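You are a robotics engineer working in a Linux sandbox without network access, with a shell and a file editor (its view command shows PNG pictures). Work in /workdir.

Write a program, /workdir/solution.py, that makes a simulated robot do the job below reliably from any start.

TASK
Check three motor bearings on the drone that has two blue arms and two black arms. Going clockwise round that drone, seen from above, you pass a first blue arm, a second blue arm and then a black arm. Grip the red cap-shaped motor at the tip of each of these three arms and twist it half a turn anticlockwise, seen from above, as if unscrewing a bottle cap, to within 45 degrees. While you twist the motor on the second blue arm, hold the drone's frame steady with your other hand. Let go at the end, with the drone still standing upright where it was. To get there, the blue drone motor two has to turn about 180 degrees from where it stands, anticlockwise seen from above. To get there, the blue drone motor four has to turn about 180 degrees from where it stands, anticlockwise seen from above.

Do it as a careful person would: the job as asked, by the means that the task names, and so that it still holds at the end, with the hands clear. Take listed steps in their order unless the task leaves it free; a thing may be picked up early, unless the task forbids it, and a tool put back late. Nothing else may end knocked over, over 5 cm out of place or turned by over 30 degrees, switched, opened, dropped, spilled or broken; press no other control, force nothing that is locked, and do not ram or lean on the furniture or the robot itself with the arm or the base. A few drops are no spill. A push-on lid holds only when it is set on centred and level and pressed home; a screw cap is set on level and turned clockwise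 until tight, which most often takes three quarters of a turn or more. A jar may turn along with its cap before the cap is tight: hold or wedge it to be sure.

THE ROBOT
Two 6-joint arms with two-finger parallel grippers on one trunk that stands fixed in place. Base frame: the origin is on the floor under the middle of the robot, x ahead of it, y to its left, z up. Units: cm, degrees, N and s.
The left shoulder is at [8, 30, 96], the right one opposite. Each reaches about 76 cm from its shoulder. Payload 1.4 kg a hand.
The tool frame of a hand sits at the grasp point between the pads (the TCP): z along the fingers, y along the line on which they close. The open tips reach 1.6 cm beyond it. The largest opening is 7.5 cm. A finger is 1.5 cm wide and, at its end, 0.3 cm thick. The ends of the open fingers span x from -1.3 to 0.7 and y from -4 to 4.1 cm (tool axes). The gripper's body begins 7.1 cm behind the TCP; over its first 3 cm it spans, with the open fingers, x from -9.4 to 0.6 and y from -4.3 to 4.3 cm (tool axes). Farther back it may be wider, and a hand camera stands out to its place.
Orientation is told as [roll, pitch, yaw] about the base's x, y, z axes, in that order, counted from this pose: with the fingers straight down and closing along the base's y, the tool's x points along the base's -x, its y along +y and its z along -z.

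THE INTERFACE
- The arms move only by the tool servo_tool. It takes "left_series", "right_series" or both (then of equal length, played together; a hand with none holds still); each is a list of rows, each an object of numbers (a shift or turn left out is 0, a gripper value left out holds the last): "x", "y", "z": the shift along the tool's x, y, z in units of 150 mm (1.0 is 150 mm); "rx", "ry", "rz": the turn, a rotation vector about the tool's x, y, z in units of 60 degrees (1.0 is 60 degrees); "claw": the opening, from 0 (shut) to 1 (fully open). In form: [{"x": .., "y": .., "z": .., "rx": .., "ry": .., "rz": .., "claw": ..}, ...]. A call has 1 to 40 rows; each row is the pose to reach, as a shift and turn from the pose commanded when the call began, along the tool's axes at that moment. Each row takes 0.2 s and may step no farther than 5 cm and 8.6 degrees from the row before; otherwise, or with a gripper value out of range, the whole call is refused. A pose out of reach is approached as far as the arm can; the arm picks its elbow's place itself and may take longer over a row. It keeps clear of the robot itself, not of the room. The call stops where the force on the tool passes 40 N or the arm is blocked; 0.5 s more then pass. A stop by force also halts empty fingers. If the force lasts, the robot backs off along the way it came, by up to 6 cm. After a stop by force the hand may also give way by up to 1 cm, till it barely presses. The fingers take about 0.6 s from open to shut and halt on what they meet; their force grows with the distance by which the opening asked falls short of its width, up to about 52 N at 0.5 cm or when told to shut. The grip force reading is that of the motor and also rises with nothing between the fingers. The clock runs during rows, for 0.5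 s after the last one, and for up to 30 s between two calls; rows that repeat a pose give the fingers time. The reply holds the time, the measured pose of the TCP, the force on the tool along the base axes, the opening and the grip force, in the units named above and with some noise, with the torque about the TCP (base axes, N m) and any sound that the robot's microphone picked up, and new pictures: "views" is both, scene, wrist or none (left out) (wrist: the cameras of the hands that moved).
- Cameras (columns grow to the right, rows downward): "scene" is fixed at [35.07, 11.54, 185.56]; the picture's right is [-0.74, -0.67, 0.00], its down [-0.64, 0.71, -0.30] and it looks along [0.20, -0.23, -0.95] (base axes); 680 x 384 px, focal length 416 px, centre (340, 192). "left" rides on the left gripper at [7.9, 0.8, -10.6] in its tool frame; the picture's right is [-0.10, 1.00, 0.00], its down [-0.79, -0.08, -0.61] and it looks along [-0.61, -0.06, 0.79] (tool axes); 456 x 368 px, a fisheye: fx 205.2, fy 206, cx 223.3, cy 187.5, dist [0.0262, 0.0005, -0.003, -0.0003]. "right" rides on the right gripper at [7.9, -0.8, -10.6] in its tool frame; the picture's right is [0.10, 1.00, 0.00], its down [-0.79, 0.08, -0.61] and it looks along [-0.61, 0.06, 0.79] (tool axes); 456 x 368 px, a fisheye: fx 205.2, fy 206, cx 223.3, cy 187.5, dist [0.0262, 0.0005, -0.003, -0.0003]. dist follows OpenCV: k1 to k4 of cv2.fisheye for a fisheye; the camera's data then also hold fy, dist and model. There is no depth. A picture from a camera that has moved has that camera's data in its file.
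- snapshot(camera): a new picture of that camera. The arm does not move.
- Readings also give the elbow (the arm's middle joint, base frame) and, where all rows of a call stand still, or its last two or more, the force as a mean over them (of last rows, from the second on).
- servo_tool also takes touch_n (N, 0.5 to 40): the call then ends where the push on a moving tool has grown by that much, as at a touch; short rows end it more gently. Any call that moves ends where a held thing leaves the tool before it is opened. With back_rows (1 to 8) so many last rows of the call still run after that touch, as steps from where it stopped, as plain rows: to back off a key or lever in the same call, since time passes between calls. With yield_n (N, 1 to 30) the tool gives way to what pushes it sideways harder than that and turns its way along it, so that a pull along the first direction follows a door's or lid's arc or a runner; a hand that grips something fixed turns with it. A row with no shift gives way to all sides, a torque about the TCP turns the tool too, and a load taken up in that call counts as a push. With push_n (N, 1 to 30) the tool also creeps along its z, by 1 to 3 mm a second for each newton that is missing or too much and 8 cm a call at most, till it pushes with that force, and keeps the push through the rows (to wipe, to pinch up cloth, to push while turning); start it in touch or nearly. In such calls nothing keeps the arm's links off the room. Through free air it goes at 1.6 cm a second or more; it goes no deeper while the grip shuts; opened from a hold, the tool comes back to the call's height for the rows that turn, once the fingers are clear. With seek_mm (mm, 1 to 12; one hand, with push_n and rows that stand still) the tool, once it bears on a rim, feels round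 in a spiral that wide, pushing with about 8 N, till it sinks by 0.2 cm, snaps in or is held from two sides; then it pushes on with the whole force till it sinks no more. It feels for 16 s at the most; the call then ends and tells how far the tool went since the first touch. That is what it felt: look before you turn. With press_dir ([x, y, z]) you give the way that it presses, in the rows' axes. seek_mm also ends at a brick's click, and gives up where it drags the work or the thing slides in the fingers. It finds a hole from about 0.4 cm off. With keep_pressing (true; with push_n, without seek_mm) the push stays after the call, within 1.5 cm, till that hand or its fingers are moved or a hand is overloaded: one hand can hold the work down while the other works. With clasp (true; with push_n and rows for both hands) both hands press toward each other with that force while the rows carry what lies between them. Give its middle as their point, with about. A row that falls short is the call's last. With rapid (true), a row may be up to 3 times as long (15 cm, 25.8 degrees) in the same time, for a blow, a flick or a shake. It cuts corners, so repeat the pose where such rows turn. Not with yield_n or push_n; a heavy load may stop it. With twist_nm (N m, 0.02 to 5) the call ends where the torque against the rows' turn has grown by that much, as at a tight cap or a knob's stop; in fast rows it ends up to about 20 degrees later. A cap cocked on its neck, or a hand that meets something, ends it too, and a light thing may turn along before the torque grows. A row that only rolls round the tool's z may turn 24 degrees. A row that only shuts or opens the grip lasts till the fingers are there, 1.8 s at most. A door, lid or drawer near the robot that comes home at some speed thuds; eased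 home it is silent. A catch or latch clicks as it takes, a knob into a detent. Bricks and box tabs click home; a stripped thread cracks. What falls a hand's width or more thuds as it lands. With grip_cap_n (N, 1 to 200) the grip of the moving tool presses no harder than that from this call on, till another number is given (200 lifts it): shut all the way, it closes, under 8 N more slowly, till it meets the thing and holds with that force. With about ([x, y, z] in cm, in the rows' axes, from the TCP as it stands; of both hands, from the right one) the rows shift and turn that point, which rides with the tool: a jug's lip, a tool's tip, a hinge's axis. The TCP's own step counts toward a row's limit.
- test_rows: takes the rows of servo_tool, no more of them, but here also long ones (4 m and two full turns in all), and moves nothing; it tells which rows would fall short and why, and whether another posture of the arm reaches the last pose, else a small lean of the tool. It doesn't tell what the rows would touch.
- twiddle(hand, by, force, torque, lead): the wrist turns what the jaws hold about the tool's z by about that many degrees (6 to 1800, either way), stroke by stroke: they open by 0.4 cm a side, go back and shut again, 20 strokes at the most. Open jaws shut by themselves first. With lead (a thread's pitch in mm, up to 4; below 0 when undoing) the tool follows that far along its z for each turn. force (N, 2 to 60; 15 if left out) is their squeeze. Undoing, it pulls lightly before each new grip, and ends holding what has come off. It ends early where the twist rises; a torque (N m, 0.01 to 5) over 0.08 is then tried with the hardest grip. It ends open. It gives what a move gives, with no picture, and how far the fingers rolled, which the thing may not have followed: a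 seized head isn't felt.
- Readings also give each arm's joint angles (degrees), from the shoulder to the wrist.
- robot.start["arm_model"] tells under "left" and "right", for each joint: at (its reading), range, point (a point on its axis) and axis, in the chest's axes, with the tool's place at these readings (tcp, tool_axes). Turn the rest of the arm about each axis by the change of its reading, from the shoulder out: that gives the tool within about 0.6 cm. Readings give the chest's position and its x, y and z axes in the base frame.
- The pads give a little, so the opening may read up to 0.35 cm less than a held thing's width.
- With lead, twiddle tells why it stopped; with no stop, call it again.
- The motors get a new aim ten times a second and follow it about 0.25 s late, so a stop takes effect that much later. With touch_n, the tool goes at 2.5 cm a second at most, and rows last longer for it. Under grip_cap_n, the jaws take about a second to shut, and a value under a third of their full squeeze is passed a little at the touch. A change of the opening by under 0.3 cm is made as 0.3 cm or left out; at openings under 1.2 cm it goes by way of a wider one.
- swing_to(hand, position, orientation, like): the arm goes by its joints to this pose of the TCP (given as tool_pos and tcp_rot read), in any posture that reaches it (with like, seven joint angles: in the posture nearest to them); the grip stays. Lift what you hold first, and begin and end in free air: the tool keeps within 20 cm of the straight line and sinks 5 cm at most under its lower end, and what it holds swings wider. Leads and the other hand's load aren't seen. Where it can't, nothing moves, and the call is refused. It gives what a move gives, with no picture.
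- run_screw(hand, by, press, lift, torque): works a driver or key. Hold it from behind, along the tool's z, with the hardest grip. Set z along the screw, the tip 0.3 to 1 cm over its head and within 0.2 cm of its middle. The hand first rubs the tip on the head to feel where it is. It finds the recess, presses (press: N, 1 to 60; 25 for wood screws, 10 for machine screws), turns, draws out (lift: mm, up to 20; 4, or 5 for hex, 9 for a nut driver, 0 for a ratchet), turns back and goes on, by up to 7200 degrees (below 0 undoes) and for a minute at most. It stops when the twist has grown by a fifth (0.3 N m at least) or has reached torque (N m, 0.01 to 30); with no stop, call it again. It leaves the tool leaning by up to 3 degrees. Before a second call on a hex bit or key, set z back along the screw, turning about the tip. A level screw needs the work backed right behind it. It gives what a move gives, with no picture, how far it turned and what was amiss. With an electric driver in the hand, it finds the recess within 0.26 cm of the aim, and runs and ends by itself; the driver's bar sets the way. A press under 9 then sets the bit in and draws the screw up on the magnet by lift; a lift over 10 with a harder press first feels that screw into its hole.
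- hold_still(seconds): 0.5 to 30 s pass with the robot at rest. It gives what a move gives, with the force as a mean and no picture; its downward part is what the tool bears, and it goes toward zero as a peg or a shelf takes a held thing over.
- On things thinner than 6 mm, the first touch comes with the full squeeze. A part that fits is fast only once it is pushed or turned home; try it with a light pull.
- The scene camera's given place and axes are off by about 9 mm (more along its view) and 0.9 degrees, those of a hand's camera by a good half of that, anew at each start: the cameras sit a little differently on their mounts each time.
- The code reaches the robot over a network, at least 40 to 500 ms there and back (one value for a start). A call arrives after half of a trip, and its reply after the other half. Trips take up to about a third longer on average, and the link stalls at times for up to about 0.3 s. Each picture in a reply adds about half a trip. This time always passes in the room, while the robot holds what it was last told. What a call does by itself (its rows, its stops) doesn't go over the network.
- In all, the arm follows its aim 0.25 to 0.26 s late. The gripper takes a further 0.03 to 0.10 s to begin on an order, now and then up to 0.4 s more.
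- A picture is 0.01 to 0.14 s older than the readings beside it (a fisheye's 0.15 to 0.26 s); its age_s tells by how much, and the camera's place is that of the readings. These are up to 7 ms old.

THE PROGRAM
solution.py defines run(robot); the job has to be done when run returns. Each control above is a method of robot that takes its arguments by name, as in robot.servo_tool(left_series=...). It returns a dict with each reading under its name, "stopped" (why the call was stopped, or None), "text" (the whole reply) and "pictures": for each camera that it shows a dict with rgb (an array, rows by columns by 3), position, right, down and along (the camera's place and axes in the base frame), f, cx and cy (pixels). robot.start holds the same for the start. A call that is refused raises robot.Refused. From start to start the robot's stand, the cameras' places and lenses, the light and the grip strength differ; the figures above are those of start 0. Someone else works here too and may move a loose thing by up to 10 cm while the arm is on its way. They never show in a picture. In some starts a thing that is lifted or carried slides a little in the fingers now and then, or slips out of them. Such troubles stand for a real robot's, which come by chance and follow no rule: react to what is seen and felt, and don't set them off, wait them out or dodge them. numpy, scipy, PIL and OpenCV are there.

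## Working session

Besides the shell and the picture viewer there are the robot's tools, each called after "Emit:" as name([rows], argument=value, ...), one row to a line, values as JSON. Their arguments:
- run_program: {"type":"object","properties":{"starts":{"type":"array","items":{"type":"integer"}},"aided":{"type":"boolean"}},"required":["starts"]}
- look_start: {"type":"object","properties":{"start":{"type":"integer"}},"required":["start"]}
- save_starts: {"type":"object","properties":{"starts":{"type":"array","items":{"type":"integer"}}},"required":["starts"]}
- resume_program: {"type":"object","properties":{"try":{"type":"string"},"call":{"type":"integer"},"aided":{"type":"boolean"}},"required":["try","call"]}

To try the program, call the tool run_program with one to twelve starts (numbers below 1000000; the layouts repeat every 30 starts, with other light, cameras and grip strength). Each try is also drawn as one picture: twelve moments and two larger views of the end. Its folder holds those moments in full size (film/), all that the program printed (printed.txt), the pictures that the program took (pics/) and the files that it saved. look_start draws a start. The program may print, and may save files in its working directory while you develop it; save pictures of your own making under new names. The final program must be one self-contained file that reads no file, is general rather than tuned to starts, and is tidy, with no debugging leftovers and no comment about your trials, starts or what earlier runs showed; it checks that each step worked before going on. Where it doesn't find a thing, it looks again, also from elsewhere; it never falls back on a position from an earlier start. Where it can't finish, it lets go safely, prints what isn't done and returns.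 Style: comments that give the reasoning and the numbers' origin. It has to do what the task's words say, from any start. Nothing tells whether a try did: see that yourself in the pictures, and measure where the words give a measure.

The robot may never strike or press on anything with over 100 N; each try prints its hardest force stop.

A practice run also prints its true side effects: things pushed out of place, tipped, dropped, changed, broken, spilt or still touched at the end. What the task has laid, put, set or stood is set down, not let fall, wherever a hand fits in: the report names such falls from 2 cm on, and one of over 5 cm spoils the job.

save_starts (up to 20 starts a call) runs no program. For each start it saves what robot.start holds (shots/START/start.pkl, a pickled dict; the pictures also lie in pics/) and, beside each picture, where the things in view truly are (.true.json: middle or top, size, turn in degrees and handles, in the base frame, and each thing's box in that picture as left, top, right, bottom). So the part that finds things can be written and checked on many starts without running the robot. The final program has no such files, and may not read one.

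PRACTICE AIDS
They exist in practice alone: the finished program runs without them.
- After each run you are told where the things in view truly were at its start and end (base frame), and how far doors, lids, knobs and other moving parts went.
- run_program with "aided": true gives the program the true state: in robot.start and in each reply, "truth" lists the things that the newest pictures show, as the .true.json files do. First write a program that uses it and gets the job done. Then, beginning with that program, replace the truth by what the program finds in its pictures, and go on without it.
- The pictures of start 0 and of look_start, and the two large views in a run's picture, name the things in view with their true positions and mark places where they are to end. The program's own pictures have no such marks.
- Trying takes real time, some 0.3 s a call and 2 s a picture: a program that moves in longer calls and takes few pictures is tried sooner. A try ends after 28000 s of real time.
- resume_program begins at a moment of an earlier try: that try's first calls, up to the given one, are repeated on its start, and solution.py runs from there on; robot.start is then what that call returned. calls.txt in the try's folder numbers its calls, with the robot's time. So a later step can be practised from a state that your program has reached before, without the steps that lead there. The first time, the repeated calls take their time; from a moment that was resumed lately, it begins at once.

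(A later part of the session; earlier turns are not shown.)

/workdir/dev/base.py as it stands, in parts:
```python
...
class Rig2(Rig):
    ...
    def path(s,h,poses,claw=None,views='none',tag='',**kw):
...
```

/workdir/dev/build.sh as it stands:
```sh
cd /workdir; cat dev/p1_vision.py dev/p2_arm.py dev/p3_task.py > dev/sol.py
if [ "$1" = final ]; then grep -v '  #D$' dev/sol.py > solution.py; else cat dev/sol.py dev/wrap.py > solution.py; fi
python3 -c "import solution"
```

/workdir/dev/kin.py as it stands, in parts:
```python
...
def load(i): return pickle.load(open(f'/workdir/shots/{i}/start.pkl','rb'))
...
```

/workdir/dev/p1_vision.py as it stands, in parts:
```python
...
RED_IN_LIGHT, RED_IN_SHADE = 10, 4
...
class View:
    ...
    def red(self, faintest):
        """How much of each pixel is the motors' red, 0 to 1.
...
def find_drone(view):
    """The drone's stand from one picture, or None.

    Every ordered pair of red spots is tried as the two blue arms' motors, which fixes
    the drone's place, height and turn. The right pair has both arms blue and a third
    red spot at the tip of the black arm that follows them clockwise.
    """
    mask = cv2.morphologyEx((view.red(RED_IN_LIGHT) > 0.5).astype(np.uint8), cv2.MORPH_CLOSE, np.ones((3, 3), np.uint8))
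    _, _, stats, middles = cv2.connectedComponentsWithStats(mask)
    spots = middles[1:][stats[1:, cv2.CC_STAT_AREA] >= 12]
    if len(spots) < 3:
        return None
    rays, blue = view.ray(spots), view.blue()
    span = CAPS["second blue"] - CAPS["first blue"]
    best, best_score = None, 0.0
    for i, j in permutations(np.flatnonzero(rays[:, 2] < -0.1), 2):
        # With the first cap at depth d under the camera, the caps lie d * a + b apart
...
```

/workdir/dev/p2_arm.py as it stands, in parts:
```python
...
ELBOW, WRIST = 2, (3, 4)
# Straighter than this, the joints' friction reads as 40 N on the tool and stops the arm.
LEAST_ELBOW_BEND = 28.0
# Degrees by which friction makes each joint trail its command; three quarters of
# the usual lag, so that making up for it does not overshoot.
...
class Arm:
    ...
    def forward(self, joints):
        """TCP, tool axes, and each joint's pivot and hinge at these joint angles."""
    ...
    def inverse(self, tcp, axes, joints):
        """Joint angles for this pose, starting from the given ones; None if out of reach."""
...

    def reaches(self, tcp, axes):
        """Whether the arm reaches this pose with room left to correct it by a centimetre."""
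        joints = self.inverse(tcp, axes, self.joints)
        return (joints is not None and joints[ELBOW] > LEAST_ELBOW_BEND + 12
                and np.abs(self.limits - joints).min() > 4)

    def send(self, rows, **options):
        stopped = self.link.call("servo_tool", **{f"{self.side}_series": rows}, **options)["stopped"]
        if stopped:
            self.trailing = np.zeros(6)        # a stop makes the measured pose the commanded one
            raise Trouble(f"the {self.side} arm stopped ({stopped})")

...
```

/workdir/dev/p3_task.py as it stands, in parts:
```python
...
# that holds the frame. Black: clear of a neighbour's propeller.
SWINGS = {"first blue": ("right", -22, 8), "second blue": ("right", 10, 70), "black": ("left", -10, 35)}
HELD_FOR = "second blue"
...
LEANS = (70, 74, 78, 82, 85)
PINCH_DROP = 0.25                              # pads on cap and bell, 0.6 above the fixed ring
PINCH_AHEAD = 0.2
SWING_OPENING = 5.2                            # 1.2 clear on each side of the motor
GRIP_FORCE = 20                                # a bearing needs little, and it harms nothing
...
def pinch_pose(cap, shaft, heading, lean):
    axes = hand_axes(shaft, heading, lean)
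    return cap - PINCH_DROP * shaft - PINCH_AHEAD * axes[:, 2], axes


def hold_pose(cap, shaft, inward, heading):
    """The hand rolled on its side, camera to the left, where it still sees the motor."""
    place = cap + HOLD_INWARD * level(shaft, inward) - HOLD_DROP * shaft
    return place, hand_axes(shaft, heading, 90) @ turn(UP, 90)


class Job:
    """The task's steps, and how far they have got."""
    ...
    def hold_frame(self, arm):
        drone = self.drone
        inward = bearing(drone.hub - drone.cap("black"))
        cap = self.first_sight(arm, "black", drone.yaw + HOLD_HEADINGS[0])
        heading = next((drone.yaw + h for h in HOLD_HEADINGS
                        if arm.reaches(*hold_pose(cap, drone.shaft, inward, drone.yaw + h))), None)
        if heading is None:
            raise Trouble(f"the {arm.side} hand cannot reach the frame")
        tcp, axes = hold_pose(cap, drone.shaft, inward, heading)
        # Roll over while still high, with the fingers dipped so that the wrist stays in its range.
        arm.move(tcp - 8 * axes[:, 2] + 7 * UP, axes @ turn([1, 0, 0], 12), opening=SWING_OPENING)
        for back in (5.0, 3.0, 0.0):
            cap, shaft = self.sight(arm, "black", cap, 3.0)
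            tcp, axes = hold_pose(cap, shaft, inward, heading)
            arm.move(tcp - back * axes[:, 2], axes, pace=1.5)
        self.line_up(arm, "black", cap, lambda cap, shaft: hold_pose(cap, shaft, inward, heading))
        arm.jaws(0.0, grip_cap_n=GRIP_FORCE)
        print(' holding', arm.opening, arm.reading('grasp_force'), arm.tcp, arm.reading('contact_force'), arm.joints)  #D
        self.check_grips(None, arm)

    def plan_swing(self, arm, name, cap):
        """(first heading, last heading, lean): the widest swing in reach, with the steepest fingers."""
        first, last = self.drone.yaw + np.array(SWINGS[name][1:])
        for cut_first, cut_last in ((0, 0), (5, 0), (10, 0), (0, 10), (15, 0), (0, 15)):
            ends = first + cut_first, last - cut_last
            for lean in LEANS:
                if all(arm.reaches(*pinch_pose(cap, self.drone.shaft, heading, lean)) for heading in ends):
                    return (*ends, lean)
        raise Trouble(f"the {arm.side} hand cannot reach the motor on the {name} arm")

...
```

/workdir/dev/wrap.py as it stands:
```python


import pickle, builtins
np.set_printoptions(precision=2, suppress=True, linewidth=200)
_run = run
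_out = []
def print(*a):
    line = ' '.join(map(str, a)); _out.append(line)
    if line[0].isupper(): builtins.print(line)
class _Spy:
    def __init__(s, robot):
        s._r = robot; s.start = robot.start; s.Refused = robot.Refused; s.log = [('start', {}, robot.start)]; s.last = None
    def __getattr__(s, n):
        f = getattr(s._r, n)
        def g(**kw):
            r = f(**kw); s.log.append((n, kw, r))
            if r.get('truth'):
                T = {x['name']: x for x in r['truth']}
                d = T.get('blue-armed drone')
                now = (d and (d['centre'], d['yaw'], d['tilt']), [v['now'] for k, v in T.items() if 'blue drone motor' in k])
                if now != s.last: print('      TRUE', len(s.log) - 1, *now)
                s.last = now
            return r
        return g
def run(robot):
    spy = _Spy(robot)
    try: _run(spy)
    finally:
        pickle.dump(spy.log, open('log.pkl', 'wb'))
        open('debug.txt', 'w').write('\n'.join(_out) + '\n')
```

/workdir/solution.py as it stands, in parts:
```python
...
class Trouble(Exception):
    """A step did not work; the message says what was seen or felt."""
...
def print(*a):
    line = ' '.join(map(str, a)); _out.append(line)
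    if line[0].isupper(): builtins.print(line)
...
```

```bash
cd /workdir; cat runs/011_start16/debug.txt | cut -c1-170 | head -150
```

```text
      TRUE 1 ([69.4, -2.8, 88.0], -90.0, 0) [-0.0, 0.0, -0.0]
calib left [-0.48  0.01  0.66]
calib right [-0.02 -0.05  0.68]
 drone Drone(hub=array([70.47, -3.82, 91.51]), yaw=np.float64(0.43239858828562205))
  sight first blue [ 78.5  -21.3   92.72] [-0.46  1.26 -1.04] in tool [ 5.32  2.55 13.6 ]
  sight first blue [ 78.81 -21.61  92.91] [ 0.31 -0.31  0.2 ] in tool [2.65 0.12 6.15]
 plan -21.567601411714378 8.432398588285622 85
  sight first blue [ 78.72 -21.43  93.11] [-0.09  0.18  0.2 ] in tool [0.91 0.18 1.  ]
  sight first blue [ 78.56 -21.27  93.16] [-0.15  0.16  0.05] in tool [-0.22  0.1  -0.05]
  sight first blue [ 78.67 -21.3   93.31] [ 0.1  -0.03  0.14] in tool [-0.31 -0.12  0.08]
      TRUE 16 ([69.4, -2.8, 88.0], -90.0, 0) [0.0, 0.0, -2.2]
 gripped 2.67 [0.14 0.07 0.11] [ 14.9  73.8  42.4 -24.4 126.4  -4.3]
      TRUE 17 ([69.4, -2.8, 88.0], -90.0, 0) [-0.0, 0.0, 28.0]
 turned 30.0 2.67 [0.5, 0.8, 0.7]
  sight first blue [ 78.97 -21.34  93.36] [ 0.3  -0.05  0.05] in tool [-0.61  0.03  0.24]
  sight first blue [ 78.9  -21.22  93.3 ] [-0.03 -0.01 -0.25] in tool [0.07 0.07 0.26]
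      TRUE 22 ([69.4, -2.8, 88.0], -90.0, 0) [0.0, 0.0, 27.7]
 gripped 2.69 [-0.3  -0.08 -0.09] [ 15.   73.9  41.1 -23.  127.   -4.4]
      TRUE 23 ([69.5, -2.8, 88.0], -89.0, 0) [0.0, 0.0, 58.0]
 turned 60.0 2.69 [4.8, 0.8, -2.2]
  sight first blue [ 78.89 -21.35  93.19] [-0.   -0.13 -0.11] in tool [ 0.14 -0.03  0.17]
  sight first blue [ 78.61 -21.09  92.98] [-0.21  0.13 -0.15] in tool [-0.01  0.21  0.07]
  sight first blue [ 78.81 -21.2   93.18] [ 0.2  -0.11  0.2 ] in tool [-0.23 -0.17  0.32]
  sight first blue [ 78.85 -21.23  93.2 ] [ 0.03 -0.03  0.02] in tool [-0.41  0.08  0.35]
      TRUE 32 ([69.5, -2.8, 88.0], -89.0, 0) [-0.0, 0.0, 57.2]
 gripped 2.71 [ 0.37 -0.09 -0.2 ] [ 15.   73.5  42.9 -23.9 126.7  -4.6]
      TRUE 33 ([69.5, -2.9, 88.0], -89.0, 0) [-0.0, 0.0, 86.8]
 turned 90.2 2.71 [11.6, 1.6, -1.5]
      TRUE 34 ([69.5, -2.9, 88.0], -89.0, 0) [-0.0, 0.0, 86.7]
  sight first blue [ 78.99 -21.29  93.16] [ 0.14 -0.06 -0.04] in tool [-0.61 -0.02  0.43]
  sight first blue [ 78.75 -21.14  93.01] [-0.19  0.03 -0.16] in tool [0.22 0.2  0.07]
  sight first blue [ 78.94 -21.16  93.14] [ 0.19 -0.02  0.12] in tool [0.05 0.11 0.29]
      TRUE 40 ([69.5, -2.8, 88.0], -89.0, 0) [-0.0, 0.0, 85.7]
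 gripped 2.71 [-0.24 -0.08 -0.09] [ 15.1  74.4  41.2 -24.4 127.4  -4.3]
      TRUE 41 ([69.5, -2.9, 88.0], -89.0, 0) [0.0, 0.0, 115.8]
 turned 120.2 2.71 [13.1, 1.1, -3.0]
  sight first blue [ 79.09 -21.27  93.24] [ 0.15 -0.12  0.11] in tool [-0.14 -0.03  0.41]
  sight first blue [ 78.98 -21.2   93.05] [-0.06 -0.05 -0.17] in tool [-0.66  0.09  0.32]
  sight first blue [ 78.98 -21.21  93.15] [ 0.   -0.02  0.11] in tool [-0.7  -0.18  0.31]
  sight first blue [ 79.11 -21.33  93.25] [ 0.12 -0.11  0.1 ] in tool [-0.08  0.06  0.33]
      TRUE 50 ([69.5, -2.9, 88.0], -89.0, 0) [0.0, 0.0, 115.2]
 gripped 2.71 [-0.18 -0.09 -0.11] [ 14.9  74.8  40.3 -23.9 127.2  -4.3]
      TRUE 51 ([69.5, -2.9, 88.0], -89.0, 0) [-0.0, 0.0, 145.0]
 turned 150.0 2.71 [5.9, 0.4, -2.9]
  sight first blue [ 79.21 -21.29  93.24] [ 0.1   0.04 -0.01] in tool [-0.06 -0.02  0.37]
  sight first blue [ 78.79 -21.09  92.95] [-0.43  0.25 -0.31] in tool [-0.2   0.17 -0.02]
  sight first blue [ 78.94 -21.15  93.08] [ 0.14 -0.06  0.13] in tool [-0.32 -0.1   0.12]
      TRUE 58 ([69.6, -2.8, 88.0], -89.0, 0) [-0.0, 0.0, 139.6]
 gripped 2.76 [0.37 0.12 0.06] [ 14.8  75.   39.7 -21.4 125.6  -4.5]
      TRUE 59 ([69.7, -2.9, 88.0], -88.0, 0) [-0.0, 0.0, 168.7]
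 turned 179.7 2.76 [0.4, 0.6, -2.0]
 drone Drone(hub=array([70.75, -3.92, 91.47]), yaw=np.float64(2.23894089151878))
  sight black [61.96 15.09 90.44] [0.29 0.55 1.21] in tool [ 3.33  1.51 13.69]
  sight black [60.08 14.97 89.33] [-1.89 -0.12 -1.11] in tool [ 7.71 -4.73  4.69]
  sight black [59.04 15.96 89.34] [-1.03  0.99  0.01] in tool [7.87 2.92 1.81]
  sight black [59.16 15.9  89.66] [ 0.11 -0.06  0.32] in tool [6.25 3.69 0.94]
  sight black [59.19 15.75 89.45] [ 0.03 -0.15 -0.21] in tool [ 6.67  2.06 -2.32]
  sight black [59.12 15.76 89.45] [-0.07  0.01  0.  ] in tool [ 6.69  2.44 -2.46]
 holding 1.5 17.4 [62.51  9.14 88.02] [-2.7, 0.8, 0.8] [ 33.9  62.9  91.5 -65.1 131.3 -80.5]
  sight second blue [48.05 -9.82 90.5 ] [-0.37  2.48 -1.32] in tool [ 3.69  2.88 16.44]
  sight second blue [ 48.05 -10.29  90.85] [ 0.01 -0.47  0.35] in tool [3.07 0.26 5.83]
 plan 12.23894089151878 72.23894089151878 70
  sight second blue [ 47.68 -10.57  91.15] [-0.37 -0.28  0.31] in tool [0.71 0.08 1.1 ]
  sight second blue [ 48.3 -10.6  91.1] [ 0.62 -0.03 -0.05] in tool [-0.28 -0.19  0.74]
  sight second blue [ 48.35 -10.79  91.09] [ 0.05 -0.19 -0.02] in tool [-0.15 -0.23  0.14]
  sight second blue [ 48.34 -10.77  91.09] [-0.02  0.02  0.  ] in tool [-0.18  0.14  0.08]
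      TRUE 90 ([69.7, -2.9, 88.0], -88.0, 0) [0.9, 0.0, 168.7]
 gripped 2.67 [-0.12 -0.1   0.07] [ 31.8  14.6 134.7 -37.6 111.5   1.1]
      TRUE 91 ([69.6, -3.1, 88.0], -88.0, 0) [60.7, 0.0, 168.7]
 turned 59.9 2.67 [-2.1, 2.1, -1.2]
  sight second blue [ 47.63 -10.56  91.2 ] [-0.71  0.22  0.11] in tool [-0.04  0.05 -0.06]
  sight second blue [ 48.06 -10.69  91.07] [-0.22  0.08 -0.07] in tool [-0.12  0.33  0.07]
  sight second blue [ 48.17 -10.64  91.11] [0.12 0.05 0.04] in tool [-0.38 -0.04  0.14]
      TRUE 98 ([69.5, -3.1, 88.0], -89.0, 0) [62.9, 0.0, 168.7]
 gripped 2.69 [-0.01  0.08 -0.04] [ 31.4  14.3 136.2 -39.9 108.9   0.6]
      TRUE 99 ([69.5, -3.2, 88.0], -89.0, 0) [122.9, 0.0, 168.7]
 turned 119.8 2.69 [-1.7, 1.3, 0.2]
  sight second blue [ 47.44 -10.42  91.2 ] [-0.73  0.23  0.08] in tool [-0.34  0.04  0.11]
  sight second blue [ 47.94 -10.6   91.1 ] [-0.05 -0.1  -0.01] in tool [-0.01 -0.02  0.09]
      TRUE 104 ([69.5, -3.2, 88.0], -89.0, 0) [123.5, 0.0, 168.7]
 gripped 2.67 [-0.09 -0.04  0.03] [ 32.1  14.1 135.9 -38.8 111.    1.3]
      TRUE 105 ([69.4, -3.2, 88.0], -89.0, 0) [183.7, 0.0, 168.7]
 turned 179.8 2.67 [-0.8, 1.7, -0.3]
 drone Drone(hub=array([70.54, -4.16, 91.65]), yaw=np.float64(1.161838475077019))
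  sight black [61.63 14.86 90.46] [-0.18  0.39  1.05] in tool [ 3.46  1.43 13.78]
  sight black [60.81 15.22 90.62] [-0.83  0.36  0.16] in tool [3.13 0.83 5.33]
 plan -8.838161524922981 36.16183847507702 70
  sight black [60.93 15.16 90.1 ] [ 0.12 -0.06 -0.53] in tool [ 1.23 -0.1   1.69]
  sight black [60.49 15.27 90.43] [-0.44  0.11  0.34] in tool [-0.33  0.23 -0.32]
  sight black [60.48 15.27 90.43] [-0.    0.   -0.01] in tool [-0.3  -0.11 -0.31]
      TRUE 125 ([69.4, -3.1, 88.0], -90.0, 0) [183.7, -1.9, 168.7]
 gripped 2.76 [0.28 0.17 0.39] [ 16.2  32.7 113.1 -38.1  96.1   7.5]
      TRUE 126 ([69.7, -3.1, 88.0], -91.0, 0) [183.7, 45.8, 168.7]
 turned 45.2 2.76 [-4.7, 4.1, 0.6]
      TRUE 127 ([69.7, -3.1, 88.0], -91.0, 0) [183.7, 45.9, 168.7]
  sight black [61.45 15.59 90.19] [ 0.97  0.32 -0.24] in tool [-0.74  0.14  0.28]
  sight black [61.39 15.64 90.69] [ 0.38 -0.07  0.18] in tool [-0.67 -0.    0.65]
  sight black [61.34 15.59 90.48] [-0.05 -0.05 -0.21] in tool [ 0.37 -0.09  0.16]
  sight black [61.23 15.42 90.51] [-0.1  -0.16  0.03] in tool [-0.3  -0.14  0.05]
  sight black [61.2  15.3  90.52] [-0.03 -0.12  0.01] in tool [-0.33 -0.13  0.05]
      TRUE 137 ([69.7, -3.1, 88.0], -91.0, 0) [183.7, 45.7, 168.7]
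 gripped 2.74 [0.17 0.07 0.04] [ 15.4  32.9 112.  -37.2  93.6   7.7]
      TRUE 138 ([69.7, -3.1, 88.0], -91.0, 0) [183.7, 91.4, 168.7]
 turned 89.9 2.76 [-5.9, 3.9, -0.3]
      TRUE 139 ([69.7, -3.1, 88.0], -91.0, 0) [183.7, 91.5, 168.7]
  sight black [61.6  15.57 90.17] [ 0.4   0.27 -0.35] in tool [-0.33 -0.11  0.22]
  sight black [61.52 15.69 90.66] [0.16 0.42 0.16] in tool [-0.75  0.39  0.23]
  sight black [61.57 15.66 90.64] [ 0.05 -0.03 -0.02] in tool [-0.25 -0.02  0.23]
      TRUE 145 ([69.7, -3.1, 88.0], -91.0, 0) [183.7, 91.2, 168.7]
 gripped 2.76 [-0.04  0.03 -0.1 ] [ 14.9  32.6 111.1 -35.9  93.5   7.6]
      TRUE 146 ([69.8, -3.1, 88.0], -91.0, 0) [183.7, 138.5, 168.7]
 turned 135.2 2.76 [-5.9, 3.5, 2.5]
  sight black [61.79 15.64 90.17] [ 0.22 -0.01 -0.47] in tool [-0.18 -0.05  0.39]
  sight black [61.73 15.69 90.61] [-0.03 -0.04 -0.03] in tool [-0.2   0.01  0.19]
      TRUE 151 ([69.8, -3.1, 88.0], -91.0, 0) [183.7, 137.5, 168.7]
 gripped 2.78 [-0.11  0.02 -0.12] [ 15.   32.9 110.7 -35.8  93.9   6.4]
      TRUE 152 ([69.8, -3.1, 88.0], -91.0, 0) [183.7, 182.4, 168.7]
 turned 180.2 2.78 [-6.5, 3.7, -0.4]
Motor on the first blue arm: turned by 180 degrees.
Motor on the second blue arm: turned by 180 degrees.
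Motor on the black arm: turned by 180 degrees.
```

```bash
cd /workdir; python3 - <<'E'
import re
p=open('dev/p2_arm.py').read()
old=p[p.index("    def reaches(self, tcp, axes):"):p.index("    def send(self, rows")]
new='''    def elbow_bend(self, tcp, axes):
        """The elbow's bend at this pose; 0 if it is out of reach or close to a joint's limit."""
        joints = self.inverse(tcp, axes, self.joints)
        return joints[ELBOW] if joints is not None and np.abs(self.limits - joints).min() > 4 else 0.0

'''
p=p.replace(old,new)
p=p.replace('''# Straighter than this, the joints' friction reads as 40 N on the tool and stops the arm.
LEAST_ELBOW_BEND = 28.0
''','''# Straighter than the least bend, the joints' friction reads as 40 N on the tool and stops
# the arm. The working bend leaves a centimetre of reach for corrections, the easy one three.
LEAST_BEND, WORKING_BEND, EASY_BEND = 28.0, 40.0, 54.0
''')
p=p.replace("LEAST_ELBOW_BEND","LEAST_BEND")
open('dev/p2_arm.py','w').write(p)
p=open('dev/p3_task.py').read()
p=p.replace('"black": ("left", -10, 35)','"black": ("left", 5, 50)')
p=p.replace("if arm.reaches(*hold_pose(cap, drone.shaft, inward, drone.yaw + h))), None)","if arm.elbow_bend(*hold_pose(cap, drone.shaft, inward, drone.yaw + h)) > WORKING_BEND), None)")
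old=p[p.index("            for lean in LEANS:\n"):p.index('''        raise Trouble(f"the {arm.side} hand cannot reach the motor on''')]
new='''            bends = [min(EASY_BEND, *(arm.elbow_bend(*pinch_pose(cap, self.drone.shaft, h, lean)) for h in ends))
                     for lean in LEANS]
            if max(bends) > WORKING_BEND:
                return (*ends, LEANS[np.argmax(bends)])
'''
p=p.replace(old,new)
p=p.replace("the widest swing in reach, with the steepest fingers.","the widest swing in reach, with the steepest easy lean.")
open('dev/p3_task.py','w').write(p)
E
sh dev/build.sh; grep -n "reaches" solution.py
python3 - <<'E'
import sys,pickle,numpy as np
sys.path.insert(0,'/workdir')
import solution as S
class R: pass
r=R(); r.start=pickle.load(open('/workdir/shots/16/start.pkl','rb'))
j=S.Job(r); a=j.arms['right']
# reach per elbow bend
q=a.joints.copy()
for b in (28,40,54,60):
    q[2]=b; t,ax,piv,h=a.forward(q); print(b, np.linalg.norm(piv[3]-piv[1]), np.linalg.norm(piv[4]-piv[1]))
E
```

```text
222:    """A square of pixels that reaches `size` cm to each side of the cap."""
524:# At 70 the camera under the hand still clears what lies on the bench; flatter reaches farther.
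28 51.22568061547671 56.68708523673829
40 50.27796122035184 55.070152530931274
54 48.47753885949148 52.43060097664794
60 47.48289097604731 51.06026271192508
```

Emit:
run_program(starts=[16,13,6,7], aided=true)

```text
start 16: the program ran to its end; ended at 258 s after 161 calls; force stops 0; side effects: none; picture: runs/012_start16/film.png
truly, at the start (base frame, cm): blue-armed drone middle [69.4, -2.8, 88.0], turned -90.0 degrees; blue drone motor one middle [46.7, -10.1, 90.8], turned to -0.0 degrees (shut 0.0, open 360.0); blue drone motor two middle [61.0, 16.2, 88.2], turned to 0.0 degrees (shut 0.0, open 360.0); blue drone motor four middle [77.7, -21.4, 92.7], turned to -0.0 degrees (shut 0.0, open 360.0); long usb cable middle [59.8, 33.1, 77.9]; two-pin plug middle [60.0, -32.7, 76.7], turned -86.0 degrees; adapter cord middle [60.0, -24.4, 76.6]; small battery red lead middle [61.5, 31.4, 76.4]; small battery black lead middle [61.9, 31.3, 76.5]; short usb cable middle [62.8, 32.3, 77.5]; slim battery middle [61.6, 17.9, 77.7], turned 168.0 degrees; long cable small plug middle [55.0, 48.9, 76.3], turned 0.0 degrees; green-label battery middle [64.8, 25.2, 77.5], turned 168.0 degrees; short cable small plug middle [59.0, 45.9, 76.3], turned 0.0 degrees; grey battery plug middle [58.3, -12.6, 76.4], turned -177.0 degrees; big battery middle [64.5, 20.6, 77.8], turned 162.0 degrees
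truly, at the end (base frame, cm): blue-armed drone middle [69.8, -3.3, 88.0], turned -91.0 degrees; blue drone motor one middle [46.9, -10.1, 90.8], turned to 183.4 degrees (shut 0.0, open 360.0); blue drone motor two middle [61.9, 15.9, 88.2], turned to 185.2 degrees (shut 0.0, open 360.0); blue drone motor four middle [77.6, -22.1, 92.7], turned to 166.1 degrees (shut 0.0, open 360.0); skid drone motor three middle [70.9, -28.2, 90.1], turned to 0.0 degrees (shut 0.0, open 360.0); long usb cable middle [59.8, 33.1, 77.9]; short usb cable middle [62.8, 32.3, 77.5]; small battery red lead middle [61.5, 31.4, 76.4]; small battery black lead middle [61.9, 31.3, 76.5]; silver-nut propeller middle [69.4, 10.4, 92.2], turned -90.0 degrees; black drone motor one middle [69.4, 10.4, 90.0], turned to -0.0 degrees (shut 0.0, open 360.0); two-pin plug middle [60.0, -32.7, 76.7], turned -86.0 degrees; green-label battery middle [64.8, 25.2, 77.5], turned 168.0 degrees; slim battery middle [61.6, 17.9, 77.7], turned 168.0 degrees; adapter cord middle [60.0, -24.4, 76.6]; big battery middle [64.5, 20.6, 77.8], turned 162.0 degrees
truly, parts that move: blue drone motor one turns from 0 (shut) to 360 (open) degrees: -0 at the start, -0 to 183.4 on the way, 183.4 at the end; blue drone motor two turns from 0 (shut) to 360 (open) degrees: 0 at the start, -1.3 to 185.2 on the way, 185.2 at the end; blue drone motor four turns from 0 (shut) to 360 (open) degrees: -0 at the start, -2.2 to 166.1 on the way, 166.1 at the end; skid drone motor three turns from 0 (shut) to 360 (open) degrees: 0 at the start, 0 to 0 on the way, 0 at the end; black drone motor one turns from 0 (shut) to 360 (open) degrees: -0 at the start, -0 to -0 on the way, -0 at the end; skid drone motor one turns from 0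 (shut) to 360 (open) degrees: 0 at the start, 0 to 0 on the way, 0 at the end; black drone motor two turns from 0 (shut) to 360 (open) degrees: -0 at the start, -0 to -0 on the way, -0 at the end
Motor on the first blue arm: turned by 179 degrees.
Motor on the second blue arm: turned by 180 degrees.
Motor on the black arm: turned by 180 degrees.

start 13: the program ran to its end; ended at 261 s after 167 calls; force stops 0; side effects: none; picture: runs/012_start13/film.png
truly, at the start (base frame, cm): blue-armed drone middle [64.4, 2.2, 88.0], turned -90.0 degrees; blue drone motor one middle [41.7, -5.1, 90.8], turned to -0.0 degrees (shut 0.0, open 360.0); blue drone motor two middle [56.0, 21.2, 88.2], turned to 0.0 degrees (shut 0.0, open 360.0); blue drone motor four middle [72.7, -16.4, 92.7], turned to -0.0 degrees (shut 0.0, open 360.0); two-pin plug middle [55.0, -27.7, 76.7], turned -86.0 degrees; long usb cable middle [54.8, 38.1, 77.9]; slim battery middle [56.6, 22.9, 77.7], turned 168.0 degrees; small battery red lead middle [56.5, 36.4, 76.4]; small battery black lead middle [56.9, 36.3, 76.5]; adapter cord middle [55.0, -19.4, 76.6]; short usb cable middle [57.8, 37.3, 77.5]; big battery middle [59.5, 25.6, 77.8], turned 162.0 degrees; green-label battery middle [59.8, 30.2, 77.5], turned 168.0 degrees; blue battery middle [57.0, 19.4, 77.3], turned 176.0 degrees; small battery middle [61.7, 33.7, 77.0], turned 174.0 degrees; small battery plug middle [60.5, 37.8, 76.4], turned -96.0 degrees
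truly, at the end (base frame, cm): blue-armed drone middle [64.8, 2.3, 88.0], turned -87.0 degrees; blue drone motor one middle [42.5, -6.0, 90.8], turned to 184.4 degrees (shut 0.0, open 360.0); blue drone motor two middle [55.6, 20.9, 88.2], turned to 175.1 degrees (shut 0.0, open 360.0); blue drone motor four middle [73.9, -16.0, 92.7], turned to 166.6 degrees (shut 0.0, open 360.0); skid drone motor three middle [65.9, -23.2, 90.1], turned to 0.0 degrees (shut 0.0, open 360.0); silver-nut propeller middle [64.5, 15.4, 92.2], turned -90.0 degrees; black drone motor one middle [64.5, 15.4, 90.0], turned to -0.0 degrees (shut 0.0, open 360.0); two-pin plug middle [55.0, -27.7, 76.7], turned -86.0 degrees; long usb cable middle [54.8, 38.1, 77.9]; slim battery middle [56.6, 22.9, 77.7], turned 168.0 degrees; big battery middle [59.5, 25.6, 77.8], turned 162.0 degrees; adapter cord middle [55.0, -19.4, 76.6]; short usb cable middle [57.8, 37.3, 77.5]; green-label battery middle [59.8, 30.2, 77.5], turned 168.0 degrees; small battery red lead middle [56.5, 36.4, 76.4]; small battery black lead middle [56.9, 36.3, 76.5]
truly, parts that move: blue drone motor one turns from 0 (shut) to 360 (open) degrees: -0 at the start, -0 to 184.4 on the way, 184.4 at the end; blue drone motor two turns from 0 (shut) to 360 (open) degrees: 0 at the start, -1.1 to 175.1 on the way, 175.1 at the end; blue drone motor four turns from 0 (shut) to 360 (open) degrees: -0 at the start, -1.3 to 166.6 on the way, 166.6 at the end; skid drone motor three turns from 0 (shut) to 360 (open) degrees: 0 at the start, 0 to 0 on the way, 0 at the end; printer power key slides from 0 (shut) to 2 (open) mm: -0 at the start, -0 to -0 on the way, -0 at the end; black drone motor one turns from 0 (shut) to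 360 (open) degrees: -0 at the start, -0 to -0 on the way, -0 at the end; printer preheat key slides from 0 (shut) to 2 (open) mm: -0 at the start, -0 to -0 on the way, -0 at the end; skid drone motor one turns from 0 (shut) to 360 (open) degrees: 0 at the start, 0 to 0 on the way, 0 at the end
Motor on the first blue arm: turned by 180 degrees.
Motor on the second blue arm: turned by 180 degrees.
Motor on the black arm: turned by 179 degrees.

start 6: the program ran to its end; ended at 247 s after 143 calls; force stops 0; side effects: none; picture: runs/012_start6/film.png
truly, at the start (base frame, cm): blue-armed drone middle [64.4, -7.8, 88.0], turned -90.0 degrees; blue drone motor one middle [41.7, -15.1, 90.8], turned to -0.0 degrees (shut 0.0, open 360.0); blue drone motor two middle [56.0, 11.2, 88.2], turned to 0.0 degrees (shut 0.0, open 360.0); blue drone motor four middle [72.7, -26.4, 92.7], turned to -0.0 degrees (shut 0.0, open 360.0); long usb cable middle [54.8, 28.1, 77.9]; adapter cord middle [55.0, -29.4, 76.6]; two-pin plug middle [55.0, -37.7, 76.7], turned -86.0 degrees; small battery red lead middle [56.5, 26.4, 76.4]; long cable small plug middle [50.0, 43.9, 76.3], turned 0.0 degrees; small battery black lead middle [56.9, 26.3, 76.5]; short usb cable middle [57.8, 27.3, 77.5]; short cable small plug middle [54.0, 40.9, 76.3], turned 0.0 degrees; grey battery plug middle [53.3, -17.6, 76.4], turned -177.0 degrees; small battery plug middle [60.5, 27.8, 76.4], turned -96.0 degrees; green-label battery middle [59.8, 20.2, 77.5], turned 168.0 degrees; grey battery black lead middle [53.8, -12.4, 76.6]
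truly, at the end (base frame, cm): blue-armed drone middle [64.7, -7.9, 88.0], turned -90.0 degrees; blue drone motor one middle [42.0, -15.1, 90.8], turned to 179.1 degrees (shut 0.0, open 360.0); blue drone motor two middle [56.5, 11.2, 88.2], turned to 182.6 degrees (shut 0.0, open 360.0); blue drone motor four middle [72.9, -26.5, 92.7], turned to 171.5 degrees (shut 0.0, open 360.0); skid drone motor three middle [65.9, -33.2, 90.1], turned to 0.0 degrees (shut 0.0, open 360.0); long usb cable middle [54.8, 28.1, 77.9]; adapter cord middle [55.0, -29.4, 76.6]; short usb cable middle [57.8, 27.3, 77.5]; two-pin plug middle [55.0, -37.7, 76.7], turned -86.0 degrees; small battery red lead middle [56.5, 26.4, 76.4]; small battery black lead middle [56.9, 26.3, 76.5]; grey battery plug middle [53.3, -17.6, 76.4], turned -177.0 degrees; small battery plug middle [60.5, 27.8, 76.4], turned -96.0 degrees; green-label battery middle [59.8, 20.2, 77.5], turned 168.0 degrees; mains adapter middle [63.4, -33.2, 77.5], turned 136.0 degrees; small battery middle [61.7, 23.7, 77.0], turned 174.0 degrees
truly, parts that move: blue drone motor one turns from 0 (shut) to 360 (open) degrees: -0 at the start, -0.2 to 179.1 on the way, 179.1 at the end; blue drone motor two turns from 0 (shut) to 360 (open) degrees: 0 at the start, -0.4 to 182.6 on the way, 182.6 at the end; blue drone motor four turns from 0 (shut) to 360 (open) degrees: -0 at the start, -0.4 to 171.5 on the way, 171.5 at the end; skid drone motor three turns from 0 (shut) to 360 (open) degrees: 0 at the start, 0 to 0 on the way, 0 at the end; skid drone motor one turns from 0 (shut) to 360 (open) degrees: 0 at the start, 0 to 0 on the way, 0 at the end; black drone motor two turns from 0 (shut) to 360 (open) degrees: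 -0 at the start, -0 to -0 on the way, -0 at the end; black drone motor one turns from 0 (shut) to 360 (open) degrees: -0 at the start, -0 to -0 on the way, -0 at the end
Motor on the first blue arm: turned by 180 degrees.
Motor on the second blue arm: turned by 180 degrees.
Motor on the black arm: turned by 180 degrees.

start 7: the program ran to its end; ended at 259 s after 145 calls; force stops 0; side effects: none; picture: runs/012_start7/film.png
truly, at the start (base frame, cm): blue-armed drone middle [64.4, -2.8, 88.0], turned -90.0 degrees; blue drone motor one middle [41.7, -10.1, 90.8], turned to -0.0 degrees (shut 0.0, open 360.0); blue drone motor two middle [56.0, 16.2, 88.2], turned to 0.0 degrees (shut 0.0, open 360.0); blue drone motor four middle [72.7, -21.4, 92.7], turned to -0.0 degrees (shut 0.0, open 360.0); long usb cable middle [54.8, 33.1, 77.9]; two-pin plug middle [55.0, -32.7, 76.7], turned -86.0 degrees; adapter cord middle [55.0, -24.4, 76.6]; small battery red lead middle [56.5, 31.4, 76.4]; small battery black lead middle [56.9, 31.3, 76.5]; short usb cable middle [57.8, 32.3, 77.5]; green-label battery middle [59.8, 25.2, 77.5], turned 168.0 degrees; slim battery middle [56.6, 17.9, 77.7], turned 168.0 degrees; small battery plug middle [60.5, 32.8, 76.4], turned -96.0 degrees; big battery middle [59.5, 20.6, 77.8], turned 162.0 degrees; short cable small plug middle [54.0, 45.9, 76.3], turned 0.0 degrees; small battery middle [61.7, 28.7, 77.0], turned 174.0 degrees
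truly, at the end (base frame, cm): blue-armed drone middle [64.4, -3.2, 88.0], turned -88.0 degrees; blue drone motor one middle [42.1, -11.4, 90.8], turned to 181.0 degrees (shut 0.0, open 360.0); blue drone motor two middle [55.3, 15.4, 88.2], turned to 171.6 degrees (shut 0.0, open 360.0); blue drone motor four middle [73.5, -21.5, 92.7], turned to 163.7 degrees (shut 0.0, open 360.0); skid drone motor three middle [65.9, -28.2, 90.1], turned to 0.0 degrees (shut 0.0, open 360.0); long usb cable middle [54.8, 33.1, 77.9]; two-pin plug middle [55.0, -32.7, 76.7], turned -86.0 degrees; silver-nut propeller middle [64.4, 10.4, 92.2], turned -90.0 degrees; adapter cord middle [55.0, -24.4, 76.6]; black drone motor one middle [64.4, 10.4, 90.0], turned to -0.0 degrees (shut 0.0, open 360.0); short usb cable middle [57.8, 32.3, 77.5]; small battery red lead middle [56.5, 31.4, 76.4]; small battery black lead middle [56.9, 31.3, 76.5]; green-label battery middle [59.8, 25.2, 77.5], turned 168.0 degrees; slim battery middle [56.6, 17.9, 77.7], turned 168.0 degrees; big battery middle [59.5, 20.6, 77.8], turned 162.0 degrees
truly, parts that move: blue drone motor one turns from 0 (shut) to 360 (open) degrees: -0 at the start, -0 to 181 on the way, 181 at the end; blue drone motor two turns from 0 (shut) to 360 (open) degrees: 0 at the start, -1.9 to 171.6 on the way, 171.6 at the end; blue drone motor four turns from 0 (shut) to 360 (open) degrees: -0 at the start, -0.5 to 163.7 on the way, 163.7 at the end; skid drone motor three turns from 0 (shut) to 360 (open) degrees: 0 at the start, 0 to 0 on the way, 0 at the end; printer power key slides from 0 (shut) to 2 (open) mm: -0 at the start, -0 to -0 on the way, -0 at the end; black drone motor one turns from 0 (shut) to 360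 (open) degrees: -0 at the start, -0 to -0 on the way, -0 at the end; skid drone motor one turns from 0 (shut) to 360 (open) degrees: 0 at the start, 0 to 0 on the way, 0 at the end; black drone motor two turns from 0 (shut) to 360 (open) degrees: -0 at the start, -0 to -0 on the way, -0 at the end
Motor on the first blue arm: turned by 180 degrees.
Motor on the second blue arm: turned by 179 degrees.
Motor on the black arm: turned by 177 degrees.
```

```bash
cd /workdir/dev; python3 an4.py ../runs/012_start*; grep -h -E "turned|plan" ../runs/012_start7/debug.txt ../runs/012_start13/debug.txt
```

```text
012_start13 lean ['78', '70', '70'] hold ['1.46'] w 2.72 2.8 up -0.41 0.14 elbow 53.3 dip -0.9 lat 0.58 F 15 tilt 0 [(97, 'black', ([64.5, 15.4, 90.0], 0.0))]
012_start16 lean ['85', '70', '70'] hold ['1.43'] w 2.67 2.81 up -0.54 0.57 elbow 38.2 dip -1.07 lat 0.35 F 17 tilt 0 [(65, 'black', ([69.4, 10.4, 90.0], 0.0))]
/012_start6 lean ['70', '70', '70'] hold ['1.43'] w 2.72 2.77 up -0.39 0.17 elbow 63.2 dip -0.97 lat 0.46 F 13 tilt 0 [(124, 'black', ([64.4, 5.4, 90.0], 0.0))]
/012_start7 lean ['70', '70', '70'] hold ['1.43'] w 2.65 2.73 up -0.39 0.32 elbow 51.2 dip -0.85 lat 0.81 F 15 tilt 0 [(54, 'black', ([64.4, 10.4, 90.0], 0.0))]
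 plan -22.054427407246408 7.945572592753592 70
 turned 30.0 2.65 [5.9, 1.8, -0.1]
 turned 59.7 2.71 [1.3, 0.0, -1.9]
 turned 90.0 2.71 [5.5, 0.9, -0.7]
 turned 119.5 2.71 [2.3, 1.5, -0.5]
 turned 149.4 2.67 [0.6, -1.0, -2.8]
 turned 179.5 2.73 [3.8, -0.1, -1.2]
 plan 13.128079436032408 73.12807943603241 70
 turned 59.5 2.65 [-1.3, 1.3, 0.0]
 turned 119.3 2.65 [-4.2, 0.7, -0.3]
 turned 179.0 2.67 [-3.7, 0.5, 0.2]
 plan 6.975250003241314 51.975250003241314 70
 turned 44.0 2.67 [-4.1, 3.8, 0.7]
 turned 88.8 2.65 [-4.2, 6.5, 1.6]
 turned 133.1 2.69 [-3.3, 4.5, 0.4]
 turned 177.3 2.67 [-2.3, 4.1, 0.2]
Motor on the first blue arm: turned by 180 degrees.
Motor on the second blue arm: turned by 179 degrees.
Motor on the black arm: turned by 177 degrees.
 plan -22.462173594168263 7.537826405831737 78
 turned 30.1 2.72 [7.5, 2.1, 0.4]
 turned 60.3 2.74 [7.1, 1.6, -1.9]
 turned 90.3 2.72 [6.2, 2.8, -1.7]
 turned 120.4 2.74 [4.0, 0.3, -0.1]
 turned 150.8 2.76 [4.0, 2.2, -0.9]
 turned 180.2 2.78 [1.2, 1.1, -1.0]
 plan 12.947876528710594 72.9478765287106 70
 turned 60.0 2.72 [-6.2, -1.0, -0.6]
 turned 120.3 2.76 [-4.8, 0.1, 0.8]
 turned 179.9 2.72 [-2.2, -1.1, 1.0]
 plan 7.295391261387351 52.29539126138735 70
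 turned 44.9 2.72 [-4.5, 2.3, 0.8]
 turned 89.7 2.72 [-5.3, 4.4, 0.2]
 turned 134.6 2.72 [-4.8, 4.8, -0.3]
 turned 179.0 2.72 [-3.1, 3.5, 1.0]
Motor on the first blue arm: turned by 180 degrees.
Motor on the second blue arm: turned by 180 degrees.
Motor on the black arm: turned by 179 degrees.
```

View /workdir/runs/012_start7/film.png

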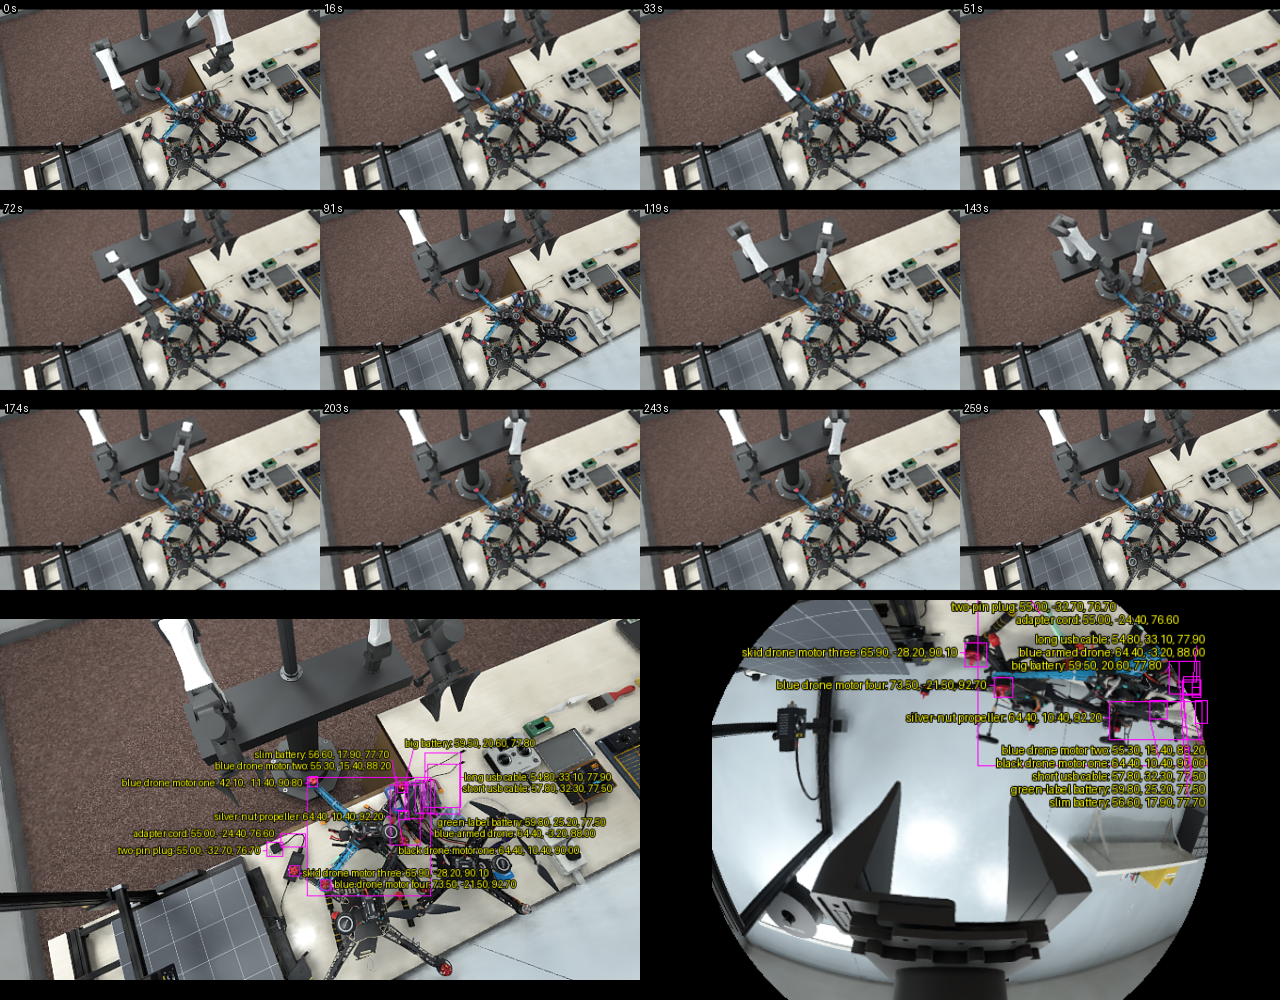

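```bash
cd /workdir; python3 - <<'E'
p=open('dev/p1_vision.py').read()
p=p.replace('''    mask = cv2.morphologyEx((view.red(RED_IN_LIGHT) > 0.5).astype(np.uint8), cv2.MORPH_CLOSE, np.ones((3, 3), np.uint8))
''','''    mask = (view.red(RED_IN_LIGHT) > 0.5).astype(np.uint8)
    mask = cv2.morphologyEx(mask, cv2.MORPH_CLOSE, np.ones((3, 3), np.uint8))
''')
open('dev/p1_vision.py','w').write(p)
p=open('dev/p3_task.py').read()
p=p.replace('''PINCH_AHEAD = 0.2
''','''PINCH_AHEAD = 0.2                              # the pads' middle lies just beyond the TCP
''')
open('dev/p3_task.py','w').write(p)
E
sh dev/build.sh final; wc solution.py; grep -n -E "#D|print\(|open\(|pickle|truth" solution.py; awk 'length>120{print FILENAME": "FNR": "length}' solution.py; python3 -m pyflakes solution.py 2>&1 | head; grep -n "#" solution.py | cut -c1-150
```

```text
  775  4679 37026 solution.py
584:        print(f"The {arm.side} camera does not make out its fingertips; its given place is used.")
748:                print(f"Looking again, as {trouble}.")
769:        print(f"Not finished: {trouble}.")
773:            print(f"The hands are not clear: {stuck}.")
775:        print(f"Motor on the {name} arm: turned by {angle:.0f} degrees{'' if job.done(name) else ', not done'}.")
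python3.13: No module named pyflakes
21:FINGERS_DOWN = np.diag([-1.0, 1.0, -1.0])      # tool axes at roll = pitch = yaw = 0
23:# The drone's shape as it stands on its legs: the middle of each motor's red cap,
24:# from the point where the arms cross, with the blue arms towards -x and -y.
28:SHAFT_AXIS = np.array([-0.02, 0.11, 0.99])     # its legs leave the drone 6 degrees aslant
29:ARM_DROP = 2.2                                 # an arm's top lies this far under its cap
31:# A motor as stacked cylinders, measured in close-up pictures: (radius, bottom, top,
32:# paint), heights from the middle of the cap. A paint is (red, motor, not foretold).
34:MOTOR_PARTS = [(2.15, -2.60, -2.00, PLATE),    # the arm's tip
35:               (1.31, -2.00, -1.63, RED),      # fixed base ring
36:               (1.40, -1.63, -0.25, BLACK),    # band of the bell
37:               (1.41, -0.25, 0.31, RED),       # cap
39:               (0.50, 0.32, 0.62, RED),        # nut
40:               (0.25, 0.62, 1.67, RED)]        # shaft
42:# The least redness that counts, in grey levels: caps seen from above are lit and must
43:# stand out from a reddish floor; seen from below they lie in shade.
46:# The outermost point of a finger's silhouette: tool x and z, and how far it lies
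47:# outside the pad's face.
55:# ---------------------------------------------------------------- geometry
79:    tilt = Rotation.from_rotvec(np.cross(UP, shaft)).as_matrix()    # a small angle equals its sine
97:# ---------------------------------------------------------------- pictures
178:        # With the first cap at depth d under the camera, the caps lie d * a + b apart
179:        # on the level; that must be their known distance.
185:        if not 60 < drone.hub[2] < 120:        # no bench is lower or higher than that
214:    # Parts nearer to the camera's level hide those farther from it.
273:    prior = np.diag([0, 0, 0, 0.05, 0.3])      # the readings give the shaft to a few degrees
324:    fine, half = 4, 22                         # the mount's error moves a tip by up to 15 pixels
357:    # Three times the mount's usual error, or rays that miss, mean that these were no tips.
363:# ---------------------------------------------------------------- arms
365:MOVING_JOINTS = [0, 1, 3, 4, 5, 6]             # the third of the seven listed joints is fixed
367:# Straighter than the least bend, the joints' friction reads as 40 N on the tool and stops
368:# the arm. The working bend leaves a centimetre of reach for corrections, the easy one three.
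370:# Degrees by which friction makes each joint trail its command; three quarters of
371:# the usual lag, so that making up for it does not overshoot.
407:        self.trailing = np.zeros(6)            # each joint's last direction of travel, -1 to 1
441:        lever = 20.0                           # cm per radian, about the hand's length
460:            self.trailing = np.zeros(6)        # a stop makes the measured pose the commanded one
482:        commands.append(commands[-1])          # lets the arm come to rest
500:        gains = np.radians(np.cross(hinges, tcp - pivots) @ axes[:, 1])    # cm per degree
514:# ---------------------------------------------------------------- the job
516:# For each motor, in the task's order: the hand, and the headings (from the drone's
517:# turn) between which it swings. First blue: the reach ends on one side, and on the
518:# other the hand's camera would meet the next drone. Second blue: clear of the hand
519:# that holds the frame. Black: clear of a neighbour's propeller.
523:# At 70 the camera under the hand still clears what lies on the bench; flatter reaches farther.
525:PINCH_DROP = 0.25                              # pads on cap and bell, 0.6 above the fixed ring
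526:PINCH_AHEAD = 0.2                              # the pads' middle lies just beyond the TCP
527:SWING_OPENING = 5.2                            # 1.2 clear on each side of the motor
528:GRIP_FORCE = 20                                # a bearing needs little, and it harms nothing
529:MOTOR_WIDTHS = (2.35, 3.1)                     # 2.8 across, less what the pads give
531:# The frame is pinched from above and below on the black arm: this far from its motor
532:# the arm is flat and free of legs and wires, and its middle lies this far under the cap.
534:HOLD_HEADINGS = (5, 12, 19)                    # across that arm; the later ones spare the wrist
564:        self.lookouts = {}                     # for each arm at work, the pose by which it came in
569:    # ---- getting about
592:        # Looking in from beside the drone; a finger may hide a motor, hence several headings.
649:            on_its_side = abs(arm.axes[2, 1]) > 0.5    # then one finger is under the frame
664:    # ---- the work
675:        # Roll over while still high, with the fingers dipped so that the wrist stays in its range.
707:        # The readings' error changes over the swing, so the motor seems to wander by a few
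708:        # millimetres between its ends. The hand follows that, or it would drag the drone.
758:        # The drone is found by its motors' heights and places, so only while it stands upright.
```

```bash
cd /workdir; sed -i "s|# the pads' middle lies just beyond the TCP|# the tips, 1.6 beyond the TCP, end at the motor's far side|" dev/p3_task.py; sh dev/build.sh final; sed -n 284,296p solution.py; sed -n 520,540p solution.py; md5sum solution.py
```

```text
def on_blue_arm(view, cap, shaft):
    """Whether the plate under this motor is blue."""
    return cut(view.blue().astype(np.float32), box_round(view, cap - ARM_DROP * shaft, 2.3)).mean() > 0.05


def find_motor(view, expected, shaft, within, blue):
    """(cap, shaft) of a red motor within that distance of where it is expected, or None.

    With `blue` it must stand on a blue plate: the neighbouring drones have the same
    motors on black arms. A motor's likeness is over 0.8, that of other red under 0.6.
    """
    red = view.red(RED_IN_SHADE)
SWINGS = {"first blue": ("right", -22, 8), "second blue": ("right", 10, 70), "black": ("left", 5, 50)}
HELD_FOR = "second blue"
HALF_TURN = 180.0
# At 70 the camera under the hand still clears what lies on the bench; flatter reaches farther.
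LEANS = (70, 74, 78, 82, 85)
PINCH_DROP = 0.25                              # pads on cap and bell, 0.6 above the fixed ring
PINCH_AHEAD = 0.2                              # the tips, 1.6 beyond the TCP, end at the motor's far side
SWING_OPENING = 5.2                            # 1.2 clear on each side of the motor
GRIP_FORCE = 20                                # a bearing needs little, and it harms nothing
MOTOR_WIDTHS = (2.35, 3.1)                     # 2.8 across, less what the pads give

# The frame is pinched from above and below on the black arm: this far from its motor
# the arm is flat and free of legs and wires, and its middle lies this far under the cap.
HOLD_INWARD, HOLD_DROP = 7.0, 2.7
HOLD_HEADINGS = (5, 12, 19)                    # across that arm; the later ones spare the wrist
FRAME_WIDTHS = (0.3, 2.3)

ATTEMPTS = 4


def level(shaft, heading):
1675b333155a6511b455ca3f8cb85dd0  solution.py
```

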